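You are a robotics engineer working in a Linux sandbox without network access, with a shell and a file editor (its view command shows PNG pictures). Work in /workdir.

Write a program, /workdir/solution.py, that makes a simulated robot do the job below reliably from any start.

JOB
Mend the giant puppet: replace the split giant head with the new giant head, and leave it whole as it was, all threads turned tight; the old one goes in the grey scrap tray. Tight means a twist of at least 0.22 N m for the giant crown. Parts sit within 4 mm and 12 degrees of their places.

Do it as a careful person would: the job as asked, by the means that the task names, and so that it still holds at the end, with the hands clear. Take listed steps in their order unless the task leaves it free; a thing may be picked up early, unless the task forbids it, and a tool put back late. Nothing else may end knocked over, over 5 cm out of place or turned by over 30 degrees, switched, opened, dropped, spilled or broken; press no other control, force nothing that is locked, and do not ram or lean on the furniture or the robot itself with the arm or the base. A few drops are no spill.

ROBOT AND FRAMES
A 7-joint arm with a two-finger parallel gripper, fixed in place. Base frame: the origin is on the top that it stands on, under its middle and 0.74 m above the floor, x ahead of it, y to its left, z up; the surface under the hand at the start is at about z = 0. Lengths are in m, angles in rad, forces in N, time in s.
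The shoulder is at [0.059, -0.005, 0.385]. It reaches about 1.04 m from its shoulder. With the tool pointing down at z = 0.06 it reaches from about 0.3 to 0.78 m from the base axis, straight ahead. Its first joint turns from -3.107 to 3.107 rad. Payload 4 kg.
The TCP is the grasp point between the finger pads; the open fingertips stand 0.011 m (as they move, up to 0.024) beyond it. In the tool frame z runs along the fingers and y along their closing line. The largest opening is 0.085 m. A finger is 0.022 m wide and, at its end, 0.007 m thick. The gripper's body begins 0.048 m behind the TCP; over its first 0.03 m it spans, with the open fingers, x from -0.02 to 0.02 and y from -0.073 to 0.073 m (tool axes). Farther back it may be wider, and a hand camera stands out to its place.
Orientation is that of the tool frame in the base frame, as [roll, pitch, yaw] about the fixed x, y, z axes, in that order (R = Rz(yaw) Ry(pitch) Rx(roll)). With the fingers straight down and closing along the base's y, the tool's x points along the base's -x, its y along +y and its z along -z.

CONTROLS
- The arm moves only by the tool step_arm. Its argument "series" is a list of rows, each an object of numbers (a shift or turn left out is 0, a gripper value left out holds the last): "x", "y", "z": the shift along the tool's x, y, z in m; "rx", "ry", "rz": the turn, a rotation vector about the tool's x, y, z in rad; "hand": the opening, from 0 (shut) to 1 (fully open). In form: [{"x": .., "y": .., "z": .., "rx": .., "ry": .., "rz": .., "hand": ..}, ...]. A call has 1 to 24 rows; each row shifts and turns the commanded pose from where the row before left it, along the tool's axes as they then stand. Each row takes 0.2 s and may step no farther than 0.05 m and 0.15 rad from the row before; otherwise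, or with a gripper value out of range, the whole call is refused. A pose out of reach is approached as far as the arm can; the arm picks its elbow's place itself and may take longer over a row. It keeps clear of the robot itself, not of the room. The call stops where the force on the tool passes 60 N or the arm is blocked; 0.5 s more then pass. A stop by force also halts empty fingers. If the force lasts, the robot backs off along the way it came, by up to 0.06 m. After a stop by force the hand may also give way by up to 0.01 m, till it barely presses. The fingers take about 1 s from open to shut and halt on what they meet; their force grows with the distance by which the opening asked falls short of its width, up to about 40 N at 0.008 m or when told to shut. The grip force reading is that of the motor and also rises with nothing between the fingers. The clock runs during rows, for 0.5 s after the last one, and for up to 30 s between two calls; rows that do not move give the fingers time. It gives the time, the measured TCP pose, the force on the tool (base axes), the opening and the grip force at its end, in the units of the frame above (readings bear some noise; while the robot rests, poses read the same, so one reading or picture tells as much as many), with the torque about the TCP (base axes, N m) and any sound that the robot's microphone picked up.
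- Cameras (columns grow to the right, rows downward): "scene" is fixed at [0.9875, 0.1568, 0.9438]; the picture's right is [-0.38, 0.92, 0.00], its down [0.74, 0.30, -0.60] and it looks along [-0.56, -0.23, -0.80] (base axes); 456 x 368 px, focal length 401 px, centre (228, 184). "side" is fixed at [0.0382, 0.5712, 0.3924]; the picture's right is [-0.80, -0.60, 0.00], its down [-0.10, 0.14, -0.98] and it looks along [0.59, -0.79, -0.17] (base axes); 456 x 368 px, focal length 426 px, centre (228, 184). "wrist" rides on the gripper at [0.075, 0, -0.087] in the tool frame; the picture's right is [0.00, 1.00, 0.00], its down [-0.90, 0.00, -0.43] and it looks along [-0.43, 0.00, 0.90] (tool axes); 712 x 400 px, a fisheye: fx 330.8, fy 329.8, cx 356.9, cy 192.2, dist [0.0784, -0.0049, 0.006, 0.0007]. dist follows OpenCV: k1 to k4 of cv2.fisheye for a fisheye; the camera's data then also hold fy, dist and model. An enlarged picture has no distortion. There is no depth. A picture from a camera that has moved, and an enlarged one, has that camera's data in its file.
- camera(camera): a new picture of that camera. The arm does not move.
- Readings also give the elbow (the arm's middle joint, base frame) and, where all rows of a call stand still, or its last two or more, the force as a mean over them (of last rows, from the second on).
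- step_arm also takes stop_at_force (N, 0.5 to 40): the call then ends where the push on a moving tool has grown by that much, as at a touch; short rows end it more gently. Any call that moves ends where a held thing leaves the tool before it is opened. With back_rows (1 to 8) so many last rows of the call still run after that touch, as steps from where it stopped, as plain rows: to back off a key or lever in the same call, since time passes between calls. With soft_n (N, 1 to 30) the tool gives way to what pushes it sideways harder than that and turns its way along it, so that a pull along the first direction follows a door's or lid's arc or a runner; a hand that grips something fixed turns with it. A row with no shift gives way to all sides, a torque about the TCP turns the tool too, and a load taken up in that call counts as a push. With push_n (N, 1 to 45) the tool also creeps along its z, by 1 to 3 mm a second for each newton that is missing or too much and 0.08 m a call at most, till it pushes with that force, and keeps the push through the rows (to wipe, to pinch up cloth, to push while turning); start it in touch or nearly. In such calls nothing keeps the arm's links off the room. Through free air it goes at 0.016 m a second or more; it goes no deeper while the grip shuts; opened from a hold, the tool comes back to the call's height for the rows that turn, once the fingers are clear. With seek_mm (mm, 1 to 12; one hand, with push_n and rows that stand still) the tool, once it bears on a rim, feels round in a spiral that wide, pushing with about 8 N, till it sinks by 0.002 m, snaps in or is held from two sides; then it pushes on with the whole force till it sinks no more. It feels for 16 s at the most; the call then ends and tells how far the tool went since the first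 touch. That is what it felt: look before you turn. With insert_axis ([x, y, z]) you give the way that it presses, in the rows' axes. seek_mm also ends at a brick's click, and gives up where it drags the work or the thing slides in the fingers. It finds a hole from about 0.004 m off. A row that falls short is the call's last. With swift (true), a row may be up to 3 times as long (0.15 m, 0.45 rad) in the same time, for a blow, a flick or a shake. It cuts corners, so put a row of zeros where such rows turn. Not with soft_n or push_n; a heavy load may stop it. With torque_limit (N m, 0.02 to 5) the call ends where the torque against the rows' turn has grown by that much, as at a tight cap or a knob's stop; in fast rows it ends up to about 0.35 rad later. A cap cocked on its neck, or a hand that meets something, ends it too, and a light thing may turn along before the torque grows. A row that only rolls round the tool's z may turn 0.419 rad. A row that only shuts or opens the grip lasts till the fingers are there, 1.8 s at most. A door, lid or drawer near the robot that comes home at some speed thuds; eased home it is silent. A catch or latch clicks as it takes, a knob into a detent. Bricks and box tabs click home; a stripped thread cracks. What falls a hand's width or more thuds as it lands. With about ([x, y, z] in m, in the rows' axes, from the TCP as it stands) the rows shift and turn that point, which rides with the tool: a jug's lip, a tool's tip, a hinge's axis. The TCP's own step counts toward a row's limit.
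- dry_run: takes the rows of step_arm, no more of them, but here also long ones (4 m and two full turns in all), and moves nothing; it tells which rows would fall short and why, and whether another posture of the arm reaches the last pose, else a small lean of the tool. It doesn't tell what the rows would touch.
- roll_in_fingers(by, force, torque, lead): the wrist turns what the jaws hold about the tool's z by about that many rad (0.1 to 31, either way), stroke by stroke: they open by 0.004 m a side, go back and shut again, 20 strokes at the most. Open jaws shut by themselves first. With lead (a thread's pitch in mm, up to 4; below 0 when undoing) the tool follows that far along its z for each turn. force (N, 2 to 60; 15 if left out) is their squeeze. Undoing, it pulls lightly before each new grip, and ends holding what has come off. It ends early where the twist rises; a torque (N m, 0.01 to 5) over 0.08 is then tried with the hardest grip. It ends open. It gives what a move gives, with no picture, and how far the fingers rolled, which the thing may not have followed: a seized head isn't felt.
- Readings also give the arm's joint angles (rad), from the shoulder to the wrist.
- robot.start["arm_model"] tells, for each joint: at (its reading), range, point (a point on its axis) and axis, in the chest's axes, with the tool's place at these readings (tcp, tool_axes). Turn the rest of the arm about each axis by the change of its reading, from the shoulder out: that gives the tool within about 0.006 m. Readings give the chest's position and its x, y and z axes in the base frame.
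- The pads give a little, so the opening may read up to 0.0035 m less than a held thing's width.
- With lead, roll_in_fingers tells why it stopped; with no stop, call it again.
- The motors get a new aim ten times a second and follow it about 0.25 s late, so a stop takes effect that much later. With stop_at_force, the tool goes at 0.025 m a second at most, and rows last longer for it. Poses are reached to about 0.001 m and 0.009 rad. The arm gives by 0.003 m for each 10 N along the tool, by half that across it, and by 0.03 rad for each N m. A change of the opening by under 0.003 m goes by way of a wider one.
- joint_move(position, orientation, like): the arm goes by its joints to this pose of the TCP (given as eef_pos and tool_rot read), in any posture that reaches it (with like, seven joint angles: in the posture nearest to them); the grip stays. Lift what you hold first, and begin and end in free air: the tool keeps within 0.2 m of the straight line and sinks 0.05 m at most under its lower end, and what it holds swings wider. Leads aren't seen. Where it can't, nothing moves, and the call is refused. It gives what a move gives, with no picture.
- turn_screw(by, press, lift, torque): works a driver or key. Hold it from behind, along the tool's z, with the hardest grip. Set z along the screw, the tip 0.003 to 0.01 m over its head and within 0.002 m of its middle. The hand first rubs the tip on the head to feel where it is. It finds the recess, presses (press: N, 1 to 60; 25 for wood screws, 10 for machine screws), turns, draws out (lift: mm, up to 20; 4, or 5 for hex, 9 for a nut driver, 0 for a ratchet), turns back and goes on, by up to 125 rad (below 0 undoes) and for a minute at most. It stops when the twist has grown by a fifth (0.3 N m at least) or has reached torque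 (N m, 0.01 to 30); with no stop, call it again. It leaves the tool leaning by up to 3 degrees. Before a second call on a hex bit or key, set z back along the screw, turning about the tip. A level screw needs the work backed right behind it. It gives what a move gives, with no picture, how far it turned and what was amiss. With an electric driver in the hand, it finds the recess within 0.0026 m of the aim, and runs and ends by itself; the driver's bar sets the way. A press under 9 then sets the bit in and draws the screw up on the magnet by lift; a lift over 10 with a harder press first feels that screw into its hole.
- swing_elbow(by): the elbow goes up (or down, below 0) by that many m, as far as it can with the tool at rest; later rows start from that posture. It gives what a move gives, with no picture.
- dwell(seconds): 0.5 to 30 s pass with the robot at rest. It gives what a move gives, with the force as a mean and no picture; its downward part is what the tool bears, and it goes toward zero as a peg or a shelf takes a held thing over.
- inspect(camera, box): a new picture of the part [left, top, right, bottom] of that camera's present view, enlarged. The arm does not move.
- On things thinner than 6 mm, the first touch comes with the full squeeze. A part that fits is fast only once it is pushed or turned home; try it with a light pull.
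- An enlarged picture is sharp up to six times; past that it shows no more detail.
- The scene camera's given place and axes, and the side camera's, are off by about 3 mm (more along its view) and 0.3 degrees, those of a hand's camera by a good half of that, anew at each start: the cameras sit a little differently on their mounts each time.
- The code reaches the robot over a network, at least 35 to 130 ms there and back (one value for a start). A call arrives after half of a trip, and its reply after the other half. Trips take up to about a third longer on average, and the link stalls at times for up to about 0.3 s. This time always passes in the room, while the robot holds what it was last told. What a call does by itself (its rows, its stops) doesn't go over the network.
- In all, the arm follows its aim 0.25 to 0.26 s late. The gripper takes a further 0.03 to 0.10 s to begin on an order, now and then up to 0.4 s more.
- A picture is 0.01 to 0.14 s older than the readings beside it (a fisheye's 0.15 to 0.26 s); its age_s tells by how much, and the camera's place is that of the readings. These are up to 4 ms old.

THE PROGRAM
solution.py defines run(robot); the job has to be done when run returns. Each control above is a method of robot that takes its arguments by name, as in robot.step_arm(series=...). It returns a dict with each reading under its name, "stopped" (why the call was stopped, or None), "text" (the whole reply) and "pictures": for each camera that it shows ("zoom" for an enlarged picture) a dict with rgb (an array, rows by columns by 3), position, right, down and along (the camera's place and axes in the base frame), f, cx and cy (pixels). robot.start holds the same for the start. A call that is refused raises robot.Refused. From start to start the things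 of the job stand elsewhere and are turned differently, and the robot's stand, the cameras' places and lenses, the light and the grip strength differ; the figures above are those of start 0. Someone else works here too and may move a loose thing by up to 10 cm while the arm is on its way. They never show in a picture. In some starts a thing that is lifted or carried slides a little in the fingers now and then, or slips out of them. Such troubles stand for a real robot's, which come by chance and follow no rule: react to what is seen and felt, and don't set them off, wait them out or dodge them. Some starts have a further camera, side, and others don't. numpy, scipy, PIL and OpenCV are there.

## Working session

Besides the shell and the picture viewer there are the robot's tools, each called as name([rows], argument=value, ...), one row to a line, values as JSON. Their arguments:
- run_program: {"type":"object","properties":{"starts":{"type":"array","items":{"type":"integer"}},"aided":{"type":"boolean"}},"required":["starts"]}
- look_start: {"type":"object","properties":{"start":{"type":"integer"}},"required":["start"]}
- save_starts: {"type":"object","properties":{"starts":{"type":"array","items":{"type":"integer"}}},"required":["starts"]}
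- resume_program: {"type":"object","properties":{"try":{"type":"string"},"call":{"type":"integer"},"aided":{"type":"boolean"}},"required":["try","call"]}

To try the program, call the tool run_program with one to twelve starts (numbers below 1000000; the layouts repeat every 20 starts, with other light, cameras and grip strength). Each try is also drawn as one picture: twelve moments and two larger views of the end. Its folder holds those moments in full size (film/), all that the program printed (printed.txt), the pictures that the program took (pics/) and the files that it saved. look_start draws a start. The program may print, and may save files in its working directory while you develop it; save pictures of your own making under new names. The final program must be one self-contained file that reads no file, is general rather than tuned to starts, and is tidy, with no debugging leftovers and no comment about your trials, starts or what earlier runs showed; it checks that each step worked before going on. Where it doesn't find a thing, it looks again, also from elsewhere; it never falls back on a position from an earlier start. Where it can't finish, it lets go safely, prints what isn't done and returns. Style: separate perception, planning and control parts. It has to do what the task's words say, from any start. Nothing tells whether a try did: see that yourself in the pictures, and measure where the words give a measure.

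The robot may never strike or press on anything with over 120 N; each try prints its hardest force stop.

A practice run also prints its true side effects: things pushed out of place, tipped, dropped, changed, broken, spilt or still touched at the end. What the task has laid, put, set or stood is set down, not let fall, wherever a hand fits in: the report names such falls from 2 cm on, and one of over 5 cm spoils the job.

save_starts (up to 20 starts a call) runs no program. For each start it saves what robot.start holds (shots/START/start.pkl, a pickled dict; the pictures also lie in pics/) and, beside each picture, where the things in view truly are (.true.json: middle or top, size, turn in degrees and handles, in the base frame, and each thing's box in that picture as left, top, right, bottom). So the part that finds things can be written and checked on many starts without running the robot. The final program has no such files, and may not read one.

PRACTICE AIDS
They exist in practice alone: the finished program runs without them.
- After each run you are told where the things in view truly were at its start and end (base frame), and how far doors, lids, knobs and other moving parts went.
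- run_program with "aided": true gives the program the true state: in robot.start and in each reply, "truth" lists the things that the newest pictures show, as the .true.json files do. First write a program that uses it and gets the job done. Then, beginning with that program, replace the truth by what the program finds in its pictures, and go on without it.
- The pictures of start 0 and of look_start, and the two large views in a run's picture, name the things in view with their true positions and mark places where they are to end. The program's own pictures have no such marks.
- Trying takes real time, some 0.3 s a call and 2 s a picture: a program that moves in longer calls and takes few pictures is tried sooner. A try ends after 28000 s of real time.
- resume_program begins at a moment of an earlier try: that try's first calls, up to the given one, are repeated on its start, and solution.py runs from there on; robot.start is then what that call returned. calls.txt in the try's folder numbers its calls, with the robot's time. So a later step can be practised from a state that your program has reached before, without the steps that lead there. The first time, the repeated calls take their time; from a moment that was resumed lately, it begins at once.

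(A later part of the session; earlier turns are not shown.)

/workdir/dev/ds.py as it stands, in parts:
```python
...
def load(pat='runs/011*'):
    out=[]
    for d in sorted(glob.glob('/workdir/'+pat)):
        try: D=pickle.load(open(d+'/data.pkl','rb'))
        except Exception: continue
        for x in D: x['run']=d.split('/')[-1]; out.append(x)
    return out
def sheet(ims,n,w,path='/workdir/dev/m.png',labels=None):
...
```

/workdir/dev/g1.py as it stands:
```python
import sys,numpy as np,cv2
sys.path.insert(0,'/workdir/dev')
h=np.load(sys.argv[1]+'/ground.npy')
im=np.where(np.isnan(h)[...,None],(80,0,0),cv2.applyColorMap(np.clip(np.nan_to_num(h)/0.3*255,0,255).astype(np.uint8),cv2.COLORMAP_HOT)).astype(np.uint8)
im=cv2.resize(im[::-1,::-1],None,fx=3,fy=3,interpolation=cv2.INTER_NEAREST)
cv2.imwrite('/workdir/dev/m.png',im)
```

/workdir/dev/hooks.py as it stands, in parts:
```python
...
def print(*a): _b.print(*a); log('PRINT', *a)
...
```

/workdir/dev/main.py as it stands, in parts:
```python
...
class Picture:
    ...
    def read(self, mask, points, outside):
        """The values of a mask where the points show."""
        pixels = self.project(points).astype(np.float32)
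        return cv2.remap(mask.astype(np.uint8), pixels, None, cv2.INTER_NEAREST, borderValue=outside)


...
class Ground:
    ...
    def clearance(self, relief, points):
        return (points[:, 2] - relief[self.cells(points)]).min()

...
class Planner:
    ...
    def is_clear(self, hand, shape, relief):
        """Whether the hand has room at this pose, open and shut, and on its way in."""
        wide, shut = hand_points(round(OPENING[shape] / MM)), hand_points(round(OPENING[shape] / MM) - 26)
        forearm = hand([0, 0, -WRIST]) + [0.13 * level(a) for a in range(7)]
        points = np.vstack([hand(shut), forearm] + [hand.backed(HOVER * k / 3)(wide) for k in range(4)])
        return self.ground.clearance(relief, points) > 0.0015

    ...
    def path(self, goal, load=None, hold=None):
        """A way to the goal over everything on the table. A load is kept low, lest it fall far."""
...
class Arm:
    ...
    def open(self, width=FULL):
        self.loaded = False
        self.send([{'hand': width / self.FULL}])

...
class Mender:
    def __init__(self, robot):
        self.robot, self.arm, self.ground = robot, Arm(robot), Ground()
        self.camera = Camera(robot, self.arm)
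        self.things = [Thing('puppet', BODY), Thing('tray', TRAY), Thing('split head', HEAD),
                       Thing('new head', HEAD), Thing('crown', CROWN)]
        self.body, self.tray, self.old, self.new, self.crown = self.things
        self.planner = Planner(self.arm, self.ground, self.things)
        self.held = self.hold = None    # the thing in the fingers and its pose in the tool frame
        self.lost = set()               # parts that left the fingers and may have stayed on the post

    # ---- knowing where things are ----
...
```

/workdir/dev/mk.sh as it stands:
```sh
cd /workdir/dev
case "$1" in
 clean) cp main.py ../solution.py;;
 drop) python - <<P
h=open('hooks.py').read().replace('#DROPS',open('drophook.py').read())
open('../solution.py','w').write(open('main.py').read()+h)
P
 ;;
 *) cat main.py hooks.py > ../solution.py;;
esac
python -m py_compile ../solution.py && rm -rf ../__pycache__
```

View /workdir/dev/m.png

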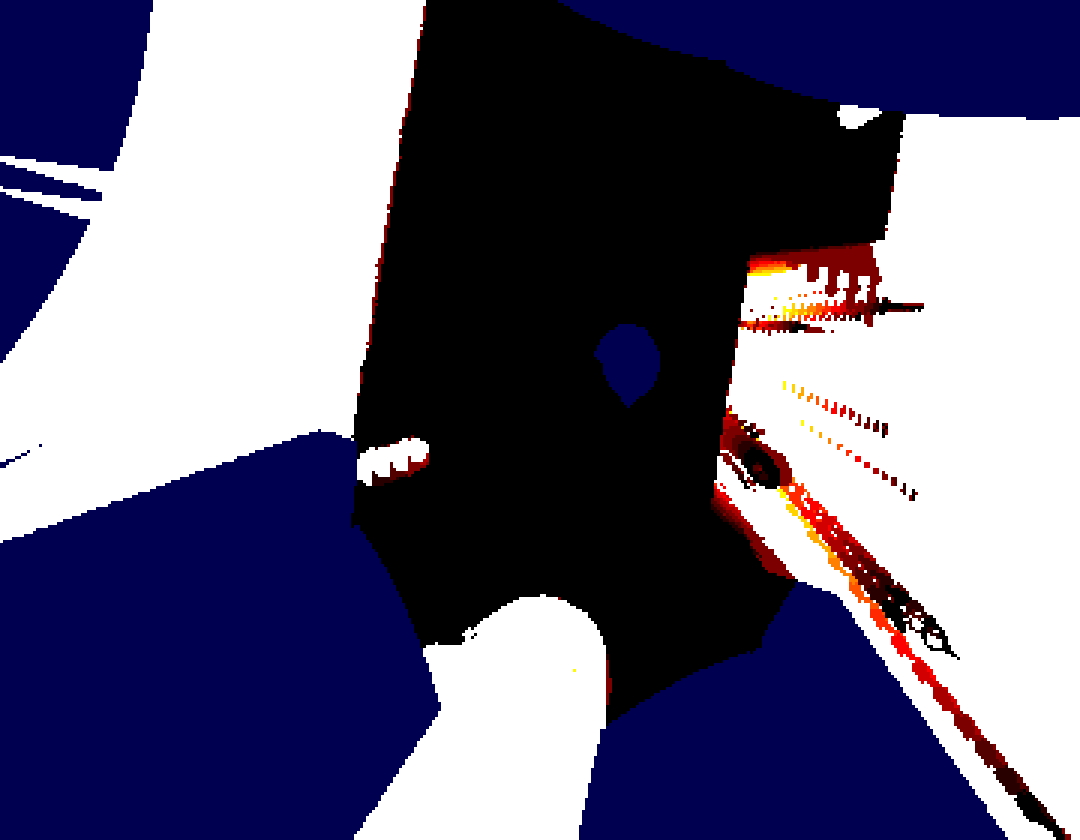

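```bash
cd /workdir; python - <<'E'
s=open('dev/main.py').read()
s=s.replace("return self.ground.clearance(relief, points) > 0.0015","return self.ground.clearance(relief, points) > 0.0005")
s=s.replace("        self.lost = set()               # parts that left the fingers and may have stayed on the post\n","        self.facing = np.eye(3)         # the way the head faces, in the axes of the puppet's plate\n")
open('dev/main.py','w').write(s)
E
sh dev/mk.sh
```

```text
(no output)
```

run_program(starts=[0,1,2,3], aided=true)

```text
start 0: the program ran to its end; ended at 198 s after 148 calls; force stops 0; side effects: none; picture: runs/015_start0/film.png
truly, at the start (base frame, m): new giant head middle [0.43, 0.019, 0.036], turned -143.0 degrees; giant crown middle [0.493, -0.147, 0.208], turned 171.0 degrees; split giant head middle [0.494, -0.143, 0.148], turned 171.0 degrees; grey scrap tray top [0.744, -0.198, 0.004], turned 171.0 degrees
truly, at the end (base frame, m): new giant head middle [0.43, 0.019, 0.036], turned -143.0 degrees; giant crown middle [0.493, -0.147, 0.212], turned -121.0 degrees; split giant head middle [0.494, -0.143, 0.148], turned 171.0 degrees; grey scrap tray top [0.744, -0.198, 0.004], turned 171.0 degrees
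While withdrawing: there is no room for the crown.
Not done: taking the crown off (there is no room for the crown); putting the split head in the tray (an earlier step failed); mounting the new head (an earlier step failed); screwing the crown on (an earlier step failed).

start 1: the program ran to its end; ended at 523 s after 399 calls; force stops 0; side effects: none; picture: runs/015_start1/film.png
truly, at the start (base frame, m): new giant head middle [0.279, -0.204, 0.036], turned 142.0 degrees; giant crown middle [0.493, -0.217, 0.208], turned 171.0 degrees; split giant head middle [0.494, -0.214, 0.148], turned 171.0 degrees; grey scrap tray top [0.737, -0.223, 0.004], turned 148.0 degrees; blue paint tin middle [0.347, 0.131, 0.025], turned 175.0 degrees
truly, at the end (base frame, m): new giant head middle [0.494, -0.214, 0.148], turned 171.0 degrees; giant crown middle [0.493, -0.217, 0.212], turned -125.0 degrees; split giant head middle [0.737, -0.222, 0.04], turned -114.0 degrees; grey scrap tray top [0.737, -0.223, 0.004], turned 148.0 degrees
Trying again: the crown does not go onto the stud.
While withdrawing: there is no room for the crown.
Not done: screwing the crown on (there is no room for the crown).

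start 2: the program ran to its end; ended at 635 s after 460 calls; force stops 0; side effects: none; picture: runs/015_start2/film.png
truly, at the start (base frame, m): new giant head middle [0.268, -0.159, 0.036], turned -30.0 degrees; giant crown middle [0.422, -0.217, 0.208], turned 171.0 degrees; split giant head middle [0.423, -0.214, 0.148], turned 171.0 degrees; grey scrap tray top [0.684, -0.196, 0.004], turned 166.0 degrees; blue paint tin middle [0.276, 0.131, 0.025], turned 175.0 degrees
truly, at the end (base frame, m): new giant head middle [0.423, -0.213, 0.148], turned 170.0 degrees; giant crown middle [0.422, -0.217, 0.208], turned -138.0 degrees; split giant head middle [0.681, -0.196, 0.04], turned -114.0 degrees; grey scrap tray top [0.684, -0.196, 0.004], turned 166.0 degrees
Trying again: something is under the crown.
The crown is tight at 0.37 N m.
The puppet is mended.

start 3: the program ran to its end; ended at 587 s after 431 calls; force stops 0; side effects: none; picture: runs/015_start3/film.png
truly, at the start (base frame, m): new giant head middle [0.136, -0.23, 0.036], turned -153.0 degrees; giant crown middle [0.145, -0.452, 0.208], turned 126.0 degrees; split giant head middle [0.148, -0.45, 0.148], turned 126.0 degrees; grey scrap tray top [0.259, -0.682, 0.004], turned 131.0 degrees; giant leaflet middle [-0.074, -0.609, 0.133], turned 126.0 degrees
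truly, at the end (base frame, m): new giant head middle [0.148, -0.45, 0.148], turned 126.0 degrees; giant crown middle [0.145, -0.452, 0.208], turned 171.0 degrees; split giant head middle [0.259, -0.682, 0.04], turned -159.0 degrees; grey scrap tray top [0.259, -0.682, 0.004], turned 131.0 degrees
The crown is tight at 0.38 N m.
The puppet is mended.
```

```bash
cd /workdir; for s in 0 1; do echo == $s; grep -v "stopped in row [0-9]*: the force on the tool changed" runs/015_start$s/log.txt | cut -c1-190 | tail -32; done; python dev/g1.py runs/015_start0
```

```text
== 0
 > find_puppet() #0 t=0
   > overview(tray,new head) #3 t=10
     - pick_out(tray) True [ 749.3 -198.1   -0. ] tilt 0 err [ 5.3 -0.1] q 0.94 0.99 cpu 0.4
     - pick_out(new head) True [433.6  16.8  -0. ] tilt 0 err [ 1.2  1.3 -0. ] truetilt 0 dyaw -2 q 0.88 0.98 cpu 3.1
   < overview(tray,new head)  [ 749.3 -198.1   -0. ] tilt 0 err [ 5.3 -0.1] [433.6  16.8  -0. ] tilt 0 err [ 1.2  1.3 -0. ] truetilt 0 dyaw -2  cpu 4.3
 > take_off_crown() #22 t=36
   > unscrew() #23 t=38
     - check_hold(crown)  [ 491.6 -146.9  194.2] tilt 1 err [-0.6 -1.1  0.2] truetilt 0 q 0.95 0.44 cpu 0.6
   > lift(crown) #136 t=180
     - check_hold(crown)  [ 491.  -146.8  204.4] tilt 0 err [-0.2  0.1  0.4] truetilt 0 q 0.94 0.41 cpu 0.5
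   < lift(crown)  [ 491.  -146.8  204.4] tilt 0 err [-0.2  0.1  0.4] truetilt 0  cpu 0.5
   > set_aside(crown) #140 t=183
     - choose(crown) None [ 491.  -146.8  204.4] tilt 0 err [-0.2  0.1  0.4] truetilt 0  cpu 0.3
 > recover(crown) #140 t=183
   > set_aside(crown) #141 t=185
     - choose(crown) None [ 491.  -147.1  224.8] tilt 0 err [-0.2 -0.2  0.8] truetilt 0  cpu 0.3
PRINT While withdrawing: there is no room for the crown.
PRINT Not done: taking the crown off (there is no room for the crown); putting the split head in the tray (an earlier step failed); mounting the new head (an earlier step failed); screwing t
END clock 198.4 calls 148 cpu 12.682885827 min elbow 0.6138 offset [-2.2  1.   1.8]
== 1
   < grasp(crown)  [500.3 -60.   -0.1] tilt 0 err [-0.7  0.  -0.1] truetilt 0  cpu 2.0
   > lift(crown) #309 t=418
     - check_hold(crown)  [500.5 -60.5  11.6] tilt 1 err [-0.9 -0.4 -1.4] truetilt 0 q 0.81 0.89 cpu 0.6
   < lift(crown)  [500.5 -60.5  11.6] tilt 1 err [-0.9 -0.4 -1.4] truetilt 0  cpu 0.6
   > set_on_stud(crown) #313 t=420
     - check_hold(crown)  [ 493.6 -215.9  221. ] tilt 1 err [-1.2 -0.7 -1. ] truetilt 1 q 0.80 0.56 cpu 1.4
     - check_hold(crown)  [ 492.4 -218.3  201.4] tilt 0 err [-0.5 -1.3 -0.6] truetilt 1 q 0.79 0.61 cpu 0.6
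     - check_hold(crown)  [ 492.4 -218.1  200.9] tilt 0 err [-0.5 -1.2 -1.1] truetilt 1 q 0.81 0.61 cpu 0.5
     - check_hold(crown)  [ 492.8 -217.2  192.6] tilt 0 err [-0.2 -1.1 -0.4] truetilt 1 q 0.77 0.58 cpu 0.5
     - check_hold(crown)  [ 492.  -217.   193.7] tilt 0 err [-0.9 -1.  -1.3] truetilt 1 q 0.78 0.58 cpu 0.6
     - check_hold(crown)  [ 491.8 -217.2  201.7] tilt 0 err [-1.2 -1.3 -1.3] truetilt 0 q 0.80 0.60 cpu 0.6
     - check_hold(crown)  [ 492.4 -217.6  200.6] tilt 0 err [-0.6 -0.6 -1.4] truetilt 1 q 0.81 0.61 cpu 0.7
      #354 [0.4919, -0.2172, 0.2064] F [1.2, 0.4, 0.5] T 0.02 w 0.0423 the tool went since the first touch: [-0.0017, 0.0005, 0.0002] | stopped in row 4: it sank and bears again, or is held 
     - check_hold(crown)  [ 491.8 -218.1  192.6] tilt 1 err [-0.4 -1.  -0.4] truetilt 1 q 0.79 0.57 cpu 0.5
     - check_hold(crown)  [ 491.6 -217.9  196.2] tilt 1 err [-0.7 -0.8 -0.8] truetilt 1 q 0.80 0.59 cpu 0.6
     - check_hold(crown)  [ 492.2 -217.9  200.6] tilt 0 err [-0.9 -0.9 -0.4] truetilt 1 q 0.80 0.61 cpu 0.5
      #371 [0.494, -0.2175, 0.2065] F [-0.3, 1.0, 0.3] T -0.02 w 0.0423 the tool went since the first touch: [0.0006, -0.0012, 0.0002] | stopped in row 4: it sank and bears again, or is held
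     - check_hold(crown)  [ 493.3 -218.2  192.6] tilt 0 err [-0.6 -1.2 -0.4] truetilt 1 q 0.79 0.58 cpu 0.6
     - check_hold(crown)  [ 492.7 -217.2  197.1] tilt 1 err [-1.1 -1.4 -0.9] truetilt 1 q 0.78 0.61 cpu 0.6
     - check_hold(crown)  [ 493.  -217.5  201.1] tilt 0 err [-1.  -1.4 -0.9] truetilt 1 q 0.79 0.61 cpu 0.6
      #388 [0.4935, -0.2181, 0.2065] F [0.6, 0.0, 0.5] T 0.0 w 0.0423 the tool went since the first touch: [-0.0004, -0.0013, 0.0002] | stopped in row 4: it sank and bears again, or is held 
     - check_hold(crown)  [ 493.3 -218.7  192.6] tilt 0 err [-0.7 -0.7 -0.4] truetilt 1 q 0.78 0.58 cpu 0.6
PRINT Trying again: the crown does not go onto the stud.
 > recover(crown) #393 t=509
   > set_aside(crown) #394 t=511
     - choose(crown) None [ 493.3 -218.8  217.3] tilt 0 err [-0.6 -0.9 -0.7] truetilt 1  cpu 0.3
 > recover(crown) #394 t=511
   > set_aside(crown) #395 t=512
     - choose(crown) None [ 493.4 -218.4  236.7] tilt 0 err [-0.5 -1.5 -0.3] truetilt 1  cpu 0.3
PRINT While withdrawing: there is no room for the crown.
PRINT Not done: screwing the crown on (there is no room for the crown).
END clock 523.0 calls 399 cpu 74.638792959 min elbow 0.4909 offset [ 0.7  0.7 -4.9]
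```

```bash
cd /workdir; for s in 2 3; do echo == $s; sed -n '/> screw_on_crown/,$p' runs/015_start$s/log.txt | cut -c1-170; done; grep -n -B12 "something is under" runs/015_start2/log.txt | cut -c1-200
```

```text
== 2
 > screw_on_crown() #277 t=368
   > overview(crown) #277 t=368
     - pick_out(tray) True [ 682.5 -196.9   -0.1] tilt 0 err [-1.5 -0.9] q 0.79 0.98 cpu 0.3
     - pick_out(split head) True [ 683.2 -199.3    4. ] tilt 0 err [-1.6 -1.4 -0. ] truetilt 0 dyaw -2 q 0.67 0.95 cpu 2.6
     - pick_out(crown) True [420.3 -72.8  28.7] tilt 125 err [ 0.6  6.9 -8.9] truetilt 0 q 0.65 0.98 cpu 0.4
   < overview(crown)  [420.3 -72.8  28.7] tilt 125 err [ 0.6  6.9 -8.9] truetilt 0  cpu 3.9
   > grasp(crown) #280 t=374
     - choose(crown) twist 1.76 lean 0.00 -> [443.5 -20.6  29.8] tilt 2.17 [420.3 -72.8  28.7] tilt 125 err [ 0.6  6.9 -8.9] truetilt 0  cpu 1.2
       - pick_out(crown) True [419.5 -60.3  -0. ] tilt 0 err [ 0.5 -0.3 -0. ] truetilt 0 q 0.62 0.95 cpu 0.7
     - observe(crown) True [419.5 -60.3  -0. ] tilt 0 err [ 0.5 -0.3 -0. ] truetilt 0 q 0.97 0.95 cpu 1.3
     - choose(crown) twist 0.00 lean 0.00 -> [420. -60.   0.] tilt 0.00 [419.5 -60.3  -0. ] tilt 0 err [ 0.5 -0.3 -0. ] truetilt 0  cpu 0.2
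       - pick_out(crown) True [418.9 -59.8   0. ] tilt 0 err [-0.1  0.2  0. ] truetilt 0 q 0.68 0.97 cpu 0.5
     - observe(crown) True [419.  -59.8   0.2] tilt 0 err [0.  0.2 0.2] truetilt 0 q 0.97 0.96 cpu 1.1
     - choose(crown) twist -0.00 lean 0.00 -> [420. -60.   0.] tilt 0.00 [419.  -59.8   0.2] tilt 0 err [0.  0.2 0.2] truetilt 0  cpu 0.2
   < grasp(crown)  [419.  -59.8   0.2] tilt 0 err [0.  0.2 0.2] truetilt 0  cpu 4.9
   > lift(crown) #303 t=409
     - check_hold(crown)  [418.9 -59.6  11.5] tilt 1 err [-0.5 -0.5 -0.5] truetilt 0 q 0.92 0.95 cpu 0.6
   < lift(crown)  [418.9 -59.6  11.5] tilt 1 err [-0.5 -0.5 -0.5] truetilt 0  cpu 0.6
   > lower(crown) #308 t=413
     - check_hold(crown)  [420.2 -59.6  20.6] tilt 1 err [-0.6  0.2 -0.4] truetilt 1 q 0.91 0.97 cpu 0.5
      #313 [0.4197, -0.0605, 0.0253] F [-0.7, 1.2, 0.6] T -0.04 w 0.0432 stopped in row 8: the force on the tool changed by as much as was asked; the commanded pose now l
   < lower(crown)  [419.3 -60.3  -0.4] tilt 0 err [-0.7  0.6 -0.4] truetilt 0  cpu 0.5
     - pick_out(crown) True [419.4 -60.8   0. ] tilt 0 err [-0.6  0.2  0. ] truetilt 0 q 0.74 0.96 cpu 0.8
   - observe(crown) True [419.4 -60.8   0.1] tilt 0 err [-0.6  0.2  0.1] truetilt 0 q 0.96 0.96 cpu 1.5
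   > grasp(crown) #318 t=422
     - choose(crown) twist -0.00 lean 0.00 -> [ 422.  -217.7  188. ] tilt 0.00 [419.4 -60.8   0.1] tilt 0 err [-0.6  0.2  0.1] truetilt 0  cpu 0.2
       - pick_out(crown) True [419.3 -60.7  -0. ] tilt 0 err [-0.7  0.3 -0. ] truetilt 0 q 0.67 0.97 cpu 0.7
     - observe(crown) True [419.4 -60.8   0.1] tilt 0 err [-0.6  0.2  0.1] truetilt 0 q 0.96 0.96 cpu 1.4
     - choose(crown) twist -0.00 lean 0.00 -> [ 422.  -217.7  188. ] tilt 0.00 [419.4 -60.8   0.1] tilt 0 err [-0.6  0.2  0.1] truetilt 0  cpu 0.2
   < grasp(crown)  [419.4 -60.8   0.1] tilt 0 err [-0.6  0.2  0.1] truetilt 0  cpu 2.5
   > lift(crown) #335 t=439
     - check_hold(crown)  [419.3 -60.3  11.8] tilt 1 err [-0.9 -0.1 -0.2] truetilt 0 q 0.93 0.95 cpu 0.5
   < lift(crown)  [419.3 -60.3  11.8] tilt 1 err [-0.9 -0.1 -0.2] truetilt 0  cpu 0.5
   > set_on_stud(crown) #339 t=441
     - check_hold(crown)  [ 420.9 -217.2  209.9] tilt 1 err [-0.8 -0.2 -0.1] truetilt 1 q 0.92 0.53 cpu 0.4
     - check_hold(crown)  [ 421.9 -217.5  202.3] tilt 0 err [-0.9 -0.5  0.3] truetilt 1 q 0.92 0.50 cpu 0.5
     - check_hold(crown)  [ 422.3 -217.7  201.4] tilt 0 err [ 0.1 -0.5  0.4] truetilt 0 q 0.91 0.50 cpu 0.6
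      #354 [0.4218, -0.2176, 0.2132] F [-0.3, 0.6, 0.5] T 0.02 w 0.0431 stopped in row 8: the force on the tool changed by as much as was asked; the commanded pose now li
     - check_hold(crown)  [ 421.9 -217.4  188.1] tilt 0 err [-0.3 -0.5  0.1] truetilt 0 q 0.92 0.49 cpu 0.5
   < set_on_stud(crown)  [ 421.9 -217.4  188.1] tilt 0 err [-0.3 -0.5  0.1] truetilt 0  cpu 2.2
   > screw_down(crown) #358 t=460
      #437 [0.422, -0.2175, 0.2085] F [-1.0, 0.0, 0.4] T -0.17 w 0.0431 stopped in row 13: the torque grew by the amount asked; the commanded pose is now the measured one
   < screw_down(crown) 0.184 [ 422.  -217.7  184.2] tilt 0 err [ 0.  -0.7  0.2] truetilt 0  cpu 0.4
   > tighten(crown) #437 t=610
   < tighten(crown) 0.37 [ 422.  -217.7  184. ] tilt 0 err [ 0.  -0.7  0. ] truetilt 0  cpu 0.0
   - observe(crown) True [ 422.  -217.7  184.1] tilt 0 err [ 0.1 -0.6  0.1] truetilt 0 q 0.92 0.55 cpu 0.6
PRINT The crown is tight at 0.37 N m.
PRINT The puppet is mended.
END clock 634.7 calls 460 cpu 72.584316735 min elbow 0.4704 offset [-0.9 -0.3  0.8]
== 3
 > screw_on_crown() #250 t=334
   > overview(crown) #250 t=334
     - pick_out(tray) True [ 259.3 -683.3   -0.1] tilt 0 err [ 0.3 -1.3] q 0.81 0.99 cpu 0.3
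     - pick_out(split head) True [ 260.1 -685.5    4. ] tilt 0 err [-0.3  0.4 -0. ] truetilt 0 dyaw -1 q 0.77 1.00 cpu 2.7
     - pick_out(crown) True [ 254.  -351.1   28.4] tilt 124 err [-0.6  8.  -9.1] truetilt 0 q 0.62 0.98 cpu 0.5
   < overview(crown)  [ 254.  -351.1   28.4] tilt 124 err [-0.6  8.  -9.1] truetilt 0  cpu 4.2
   > grasp(crown) #253 t=340
     - choose(crown) twist -0.81 lean 0.00 -> [ 244.  -344.1   29.6] tilt 2.17 [ 254.  -351.1   28.4] tilt 124 err [-0.6  8.  -9.1] truetilt 0  cpu 0.9
       - pick_out(crown) True [ 259.6 -340.1   -0. ] tilt 0 err [-0.4 -0.1 -0. ] truetilt 0 q 0.75 0.96 cpu 0.6
     - observe(crown) True [ 259.5 -340.1    0. ] tilt 0 err [-0.5 -0.1  0. ] truetilt 0 q 0.96 0.96 cpu 1.2
     - choose(crown) twist -0.00 lean 0.00 -> [ 260. -340.    0.] tilt 0.00 [ 259.5 -340.1    0. ] tilt 0 err [-0.5 -0.1  0. ] truetilt 0  cpu 0.4
       - pick_out(crown) True [ 260. -340.   -0.] tilt 0 err [-0. -0. -0.] truetilt 0 q 0.70 0.97 cpu 0.6
     - observe(crown) True [ 260.  -340.1    0.1] tilt 0 err [ 0.  -0.1  0.1] truetilt 0 q 0.96 0.96 cpu 1.2
     - choose(crown) twist -0.00 lean 0.00 -> [ 260. -340.    0.] tilt 0.00 [ 260.  -340.1    0.1] tilt 0 err [ 0.  -0.1  0.1] truetilt 0  cpu 0.3
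   < grasp(crown)  [ 260.  -340.1    0.1] tilt 0 err [ 0.  -0.1  0.1] truetilt 0  cpu 4.9
   > lift(crown) #275 t=369
     - check_hold(crown)  [ 259.3 -340.1   11.3] tilt 1 err [-0.7  0.2 -0.7] truetilt 0 q 0.92 0.96 cpu 0.5
   < lift(crown)  [ 259.3 -340.1   11.3] tilt 1 err [-0.7  0.2 -0.7] truetilt 0  cpu 0.5
   > lower(crown) #280 t=373
     - check_hold(crown)  [ 260.4 -340.4   20. ] tilt 0 err [-0.7  0.5 -1. ] truetilt 1 q 0.92 0.97 cpu 0.6
      #285 [0.2614, -0.3406, 0.0247] F [-0.8, -0.3, -0.3] T -0.01 w 0.0433 stopped in row 9: the force on the tool changed by as much as was asked; the commanded pose now
   < lower(crown)  [ 261.  -340.2   -1. ] tilt 0 err [ 0.  -0.2 -1. ] truetilt 0  cpu 0.6
     - pick_out(crown) True [ 261.  -340.4   -0. ] tilt 0 err [-0.  -0.4 -0. ] truetilt 0 q 0.73 0.97 cpu 0.6
   - observe(crown) True [ 261.  -340.5    0.1] tilt 0 err [ 0.  -0.5  0.1] truetilt 0 q 0.96 0.97 cpu 1.2
   > grasp(crown) #290 t=381
     - choose(crown) twist 0.00 lean 0.00 -> [ 144.4 -452.6  188. ] tilt 0.00 [ 261.  -340.5    0.1] tilt 0 err [ 0.  -0.5  0.1] truetilt 0  cpu 0.2
       - pick_out(crown) True [ 261.  -340.6    0. ] tilt 0 err [ 0.  -0.6  0. ] truetilt 0 q 0.72 0.97 cpu 0.6
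     - observe(crown) True [ 261.  -340.6    0.1] tilt 0 err [-0.  -0.6  0.1] truetilt 0 q 0.96 0.96 cpu 1.4
     - choose(crown) twist -0.00 lean 0.00 -> [ 144.4 -452.6  188. ] tilt 0.00 [ 261.  -340.6    0.1] tilt 0 err [-0.  -0.6  0.1] truetilt 0  cpu 0.2
   < grasp(crown)  [ 261.  -340.6    0.1] tilt 0 err [-0.  -0.6  0.1] truetilt 0  cpu 2.4
   > lift(crown) #308 t=398
     - check_hold(crown)  [ 260.3 -340.8   11.3] tilt 1 err [-0.7  0.5 -0.7] truetilt 0 q 0.92 0.95 cpu 0.4
   < lift(crown)  [ 260.3 -340.8   11.3] tilt 1 err [-0.7  0.5 -0.7] truetilt 0  cpu 0.4
   > set_on_stud(crown) #312 t=400
     - check_hold(crown)  [ 143.9 -451.9  213.3] tilt 1 err [-1.2 -0.2 -0.7] truetilt 1 q 0.93 0.58 cpu 1.4
     - check_hold(crown)  [ 144.2 -452.5  201.4] tilt 0 err [-0.9  0.5 -0.6] truetilt 1 q 0.93 0.52 cpu 0.5
      #324 [0.1446, -0.4522, 0.2093] F [-0.5, 0.5, -0.9] T 0.0 w 0.0427 stopped in row 9: the force on the tool changed by as much as was asked; the commanded pose now li
     - check_hold(crown)  [ 144.4 -452.5  187.5] tilt 1 err [-0.9 -0.4 -0.5] truetilt 0 q 0.93 0.55 cpu 0.6
   < set_on_stud(crown)  [ 144.4 -452.5  187.5] tilt 1 err [-0.9 -0.4 -0.5] truetilt 0  cpu 2.4
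   > screw_down(crown) #328 t=418
      #407 [0.1446, -0.4522, 0.2088] F [-0.5, 1.0, 0.2] T -0.17 w 0.0429 stopped in row 13: the torque grew by the amount asked; the commanded pose is now the measured on
   < screw_down(crown) 0.184 [ 144.4 -452.6  184.2] tilt 0 err [-0.6 -0.6  0.2] truetilt 0  cpu 0.4
   > tighten(crown) #407 t=564
   < tighten(crown) 0.38 [ 144.4 -452.6  184. ] tilt 0 err [-0.6 -0.6  0. ] truetilt 0  cpu 0.0
   - observe(crown) True [ 144.1 -452.5  183.8] tilt 1 err [-0.6 -0.6 -0.2] truetilt 0 q 0.93 0.54 cpu 0.5
PRINT The crown is tight at 0.38 N m.
PRINT The puppet is mended.
END clock 587.4 calls 431 cpu 69.230599673 min elbow 0.4859 offset [ 0.5  1.1 -6.3]
15-      #103 [0.4225, -0.2171, 0.2118] F [0.1, 3.3, 0.5] T 0.04 w 0.0434 stopped in row 4: the force on the tool changed by as much as was asked; the commanded pose now lies on the row's line, as far
16-      #114 [0.4227, -0.217, 0.2121] F [1.5, 4.6, 0.4] T -0.05 w 0.0431 stopped in row 3: the force on the tool changed by as much as was asked; the commanded pose now lies on the row's line, as far
17-      #125 [0.4223, -0.2173, 0.212] F [0.0, 1.3, -0.9] T 0.04 w 0.043 stopped in row 3: the force on the tool changed by as much as was asked; the commanded pose now lies on the row's line, as far 
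18-     - check_hold(crown)  [ 421.3 -217.9  195.6] tilt 0 err [-0.7  0.   0.6] truetilt 0 q 0.91 0.52 cpu 0.4
19-   > lift(crown) #139 t=183
20-     - check_hold(crown)  [ 421.2 -218.9  204.2] tilt 0 err [-0.8  0.1  0.2] truetilt 0 q 0.91 0.54 cpu 0.5
21-   < lift(crown)  [ 421.2 -218.9  204.2] tilt 0 err [-0.8  0.1  0.2] truetilt 0  cpu 0.5
22-   > set_aside(crown) #143 t=185
23-     - choose(crown) twist 1.20 lean 0.00 -> [420. -60.   0.] tilt 0.00 [ 421.2 -218.9  204.2] tilt 0 err [-0.8  0.1  0.2] truetilt 0  cpu 0.1
24-     > lower(crown) #146 t=193
25-       - check_hold(crown)  [418.9 -59.6  19.4] tilt 0 err [0.  0.4 0.4] truetilt 0 q 0.92 0.96 cpu 0.5
26-        #151 [0.4209, -0.0604, 0.0364] F [-1.5, 0.3, 9.7] T 0.03 w 0.0404 stopped in row 4: the force on the tool changed by as much as was asked; the commanded pose now lies on the row's line, as 
27:PRINT Trying again: something is under the crown.
```

```bash
cd /workdir; cat dev/ds.py; python - <<'E'
import sys; sys.path.insert(0,'dev')
import pickle, ds
D=pickle.load(open('runs/015_start1/data.pkl','rb'))
for i,d in enumerate(D): print(i,d['n'],d['tag'],d['zoom'] is not None, end=' | ')
sel=[d for d in D if d['zoom'] is not None and 'crown' in d['tag']]
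ims=[D[2]['zoom']['rgb'],D[3]['zoom']['rgb'],D[4]['zoom']['rgb']]+[d['zoom']['rgb'] for d in sel[:9]]
ds.sheet(ims,4,330)
E
```

```text
import pickle,glob,numpy as np,cv2
def load(pat='runs/011*'):
    out=[]
    for d in sorted(glob.glob('/workdir/'+pat)):
        try: D=pickle.load(open(d+'/data.pkl','rb'))
        except Exception: continue
        for x in D: x['run']=d.split('/')[-1]; out.append(x)
    return out
def sheet(ims,n,w,path='/workdir/dev/m.png',labels=None):
    o=[]
    for k,i in enumerate(ims):
        if i.ndim==2: i=np.dstack([i]*3)
        i=cv2.resize(np.ascontiguousarray(i[...,::-1]).astype(np.uint8),(w,int(i.shape[0]*w/i.shape[1])),interpolation=cv2.INTER_AREA)
        if labels: cv2.putText(i,str(labels[k]),(3,12),0,.4,(0,255,255),1)
        o.append(i)
    H=max(i.shape[0] for i in o)
    o=[cv2.copyMakeBorder(i,0,H-i.shape[0],0,0,0) for i in o]
    while len(o)%n: o.append(o[0]*0)
    cv2.imwrite(path,np.vstack([np.hstack(o[i:i+n]) for i in range(0,len(o),n)]))
0 3  False | 1 6 pick_out(tray) False | 2 9  True | 3 13  True | 4 17  True | 5 21 find_puppet() True | 6 136 check_hold(crown) True | 7 140 check_hold(crown) True | 8 146 check_hold(crown) True | 9 154 look_on_post(split head) True | 10 158 pick_out(tray) False | 11 163 observe(split head) True | 12 171 grasp(split head) True | 13 176 check_hold(split head) True | 14 181 pick_out(tray) True | 15 184 check_hold(split head) True | 16 191 pick_out(split head) True | 17 195 pick_out(tray) False | 18 201 pick_out(new head) True | 19 209 grasp(new head) True | 20 214 check_hold(new head) True | 21 218 check_hold(new head) True | 22 225 check_hold(new head) True | 23 229 check_hold(new head) True | 24 233 check_hold(new head) True | 25 240 check_hold(new head) True | 26 245 check_hold(new head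) True | 27 250 observe(new head) True | 28 254 pick_out(tray) False | 29 260 pick_out(crown) True | 30 265 pick_out(crown) True | 31 276 grasp(crown) True | 32 281 check_hold(crown) True | 33 285 check_hold(crown) True | 34 292 pick_out(crown) True | 35 298 pick_out(crown) True | 36 307 grasp(crown) True | 37 312 check_hold(crown) True | 38 317 check_hold(crown) True | 39 324 check_hold(crown) True | 40 329 check_hold(crown) True | 41 334 check_hold(crown) True | 42 338 check_hold(crown) True | 43 345 check_hold(crown) True | 44 351 check_hold(crown) True | 45 357 check_hold(crown) True | 46 361 check_hold(crown) True | 47 368 check_hold(crown) True | 48 374 check_hold(crown) True | 49 378 check_hold(crown) True | 50 385 check_hold(crown) True | 51 391 check_hold(crown) True | 
```

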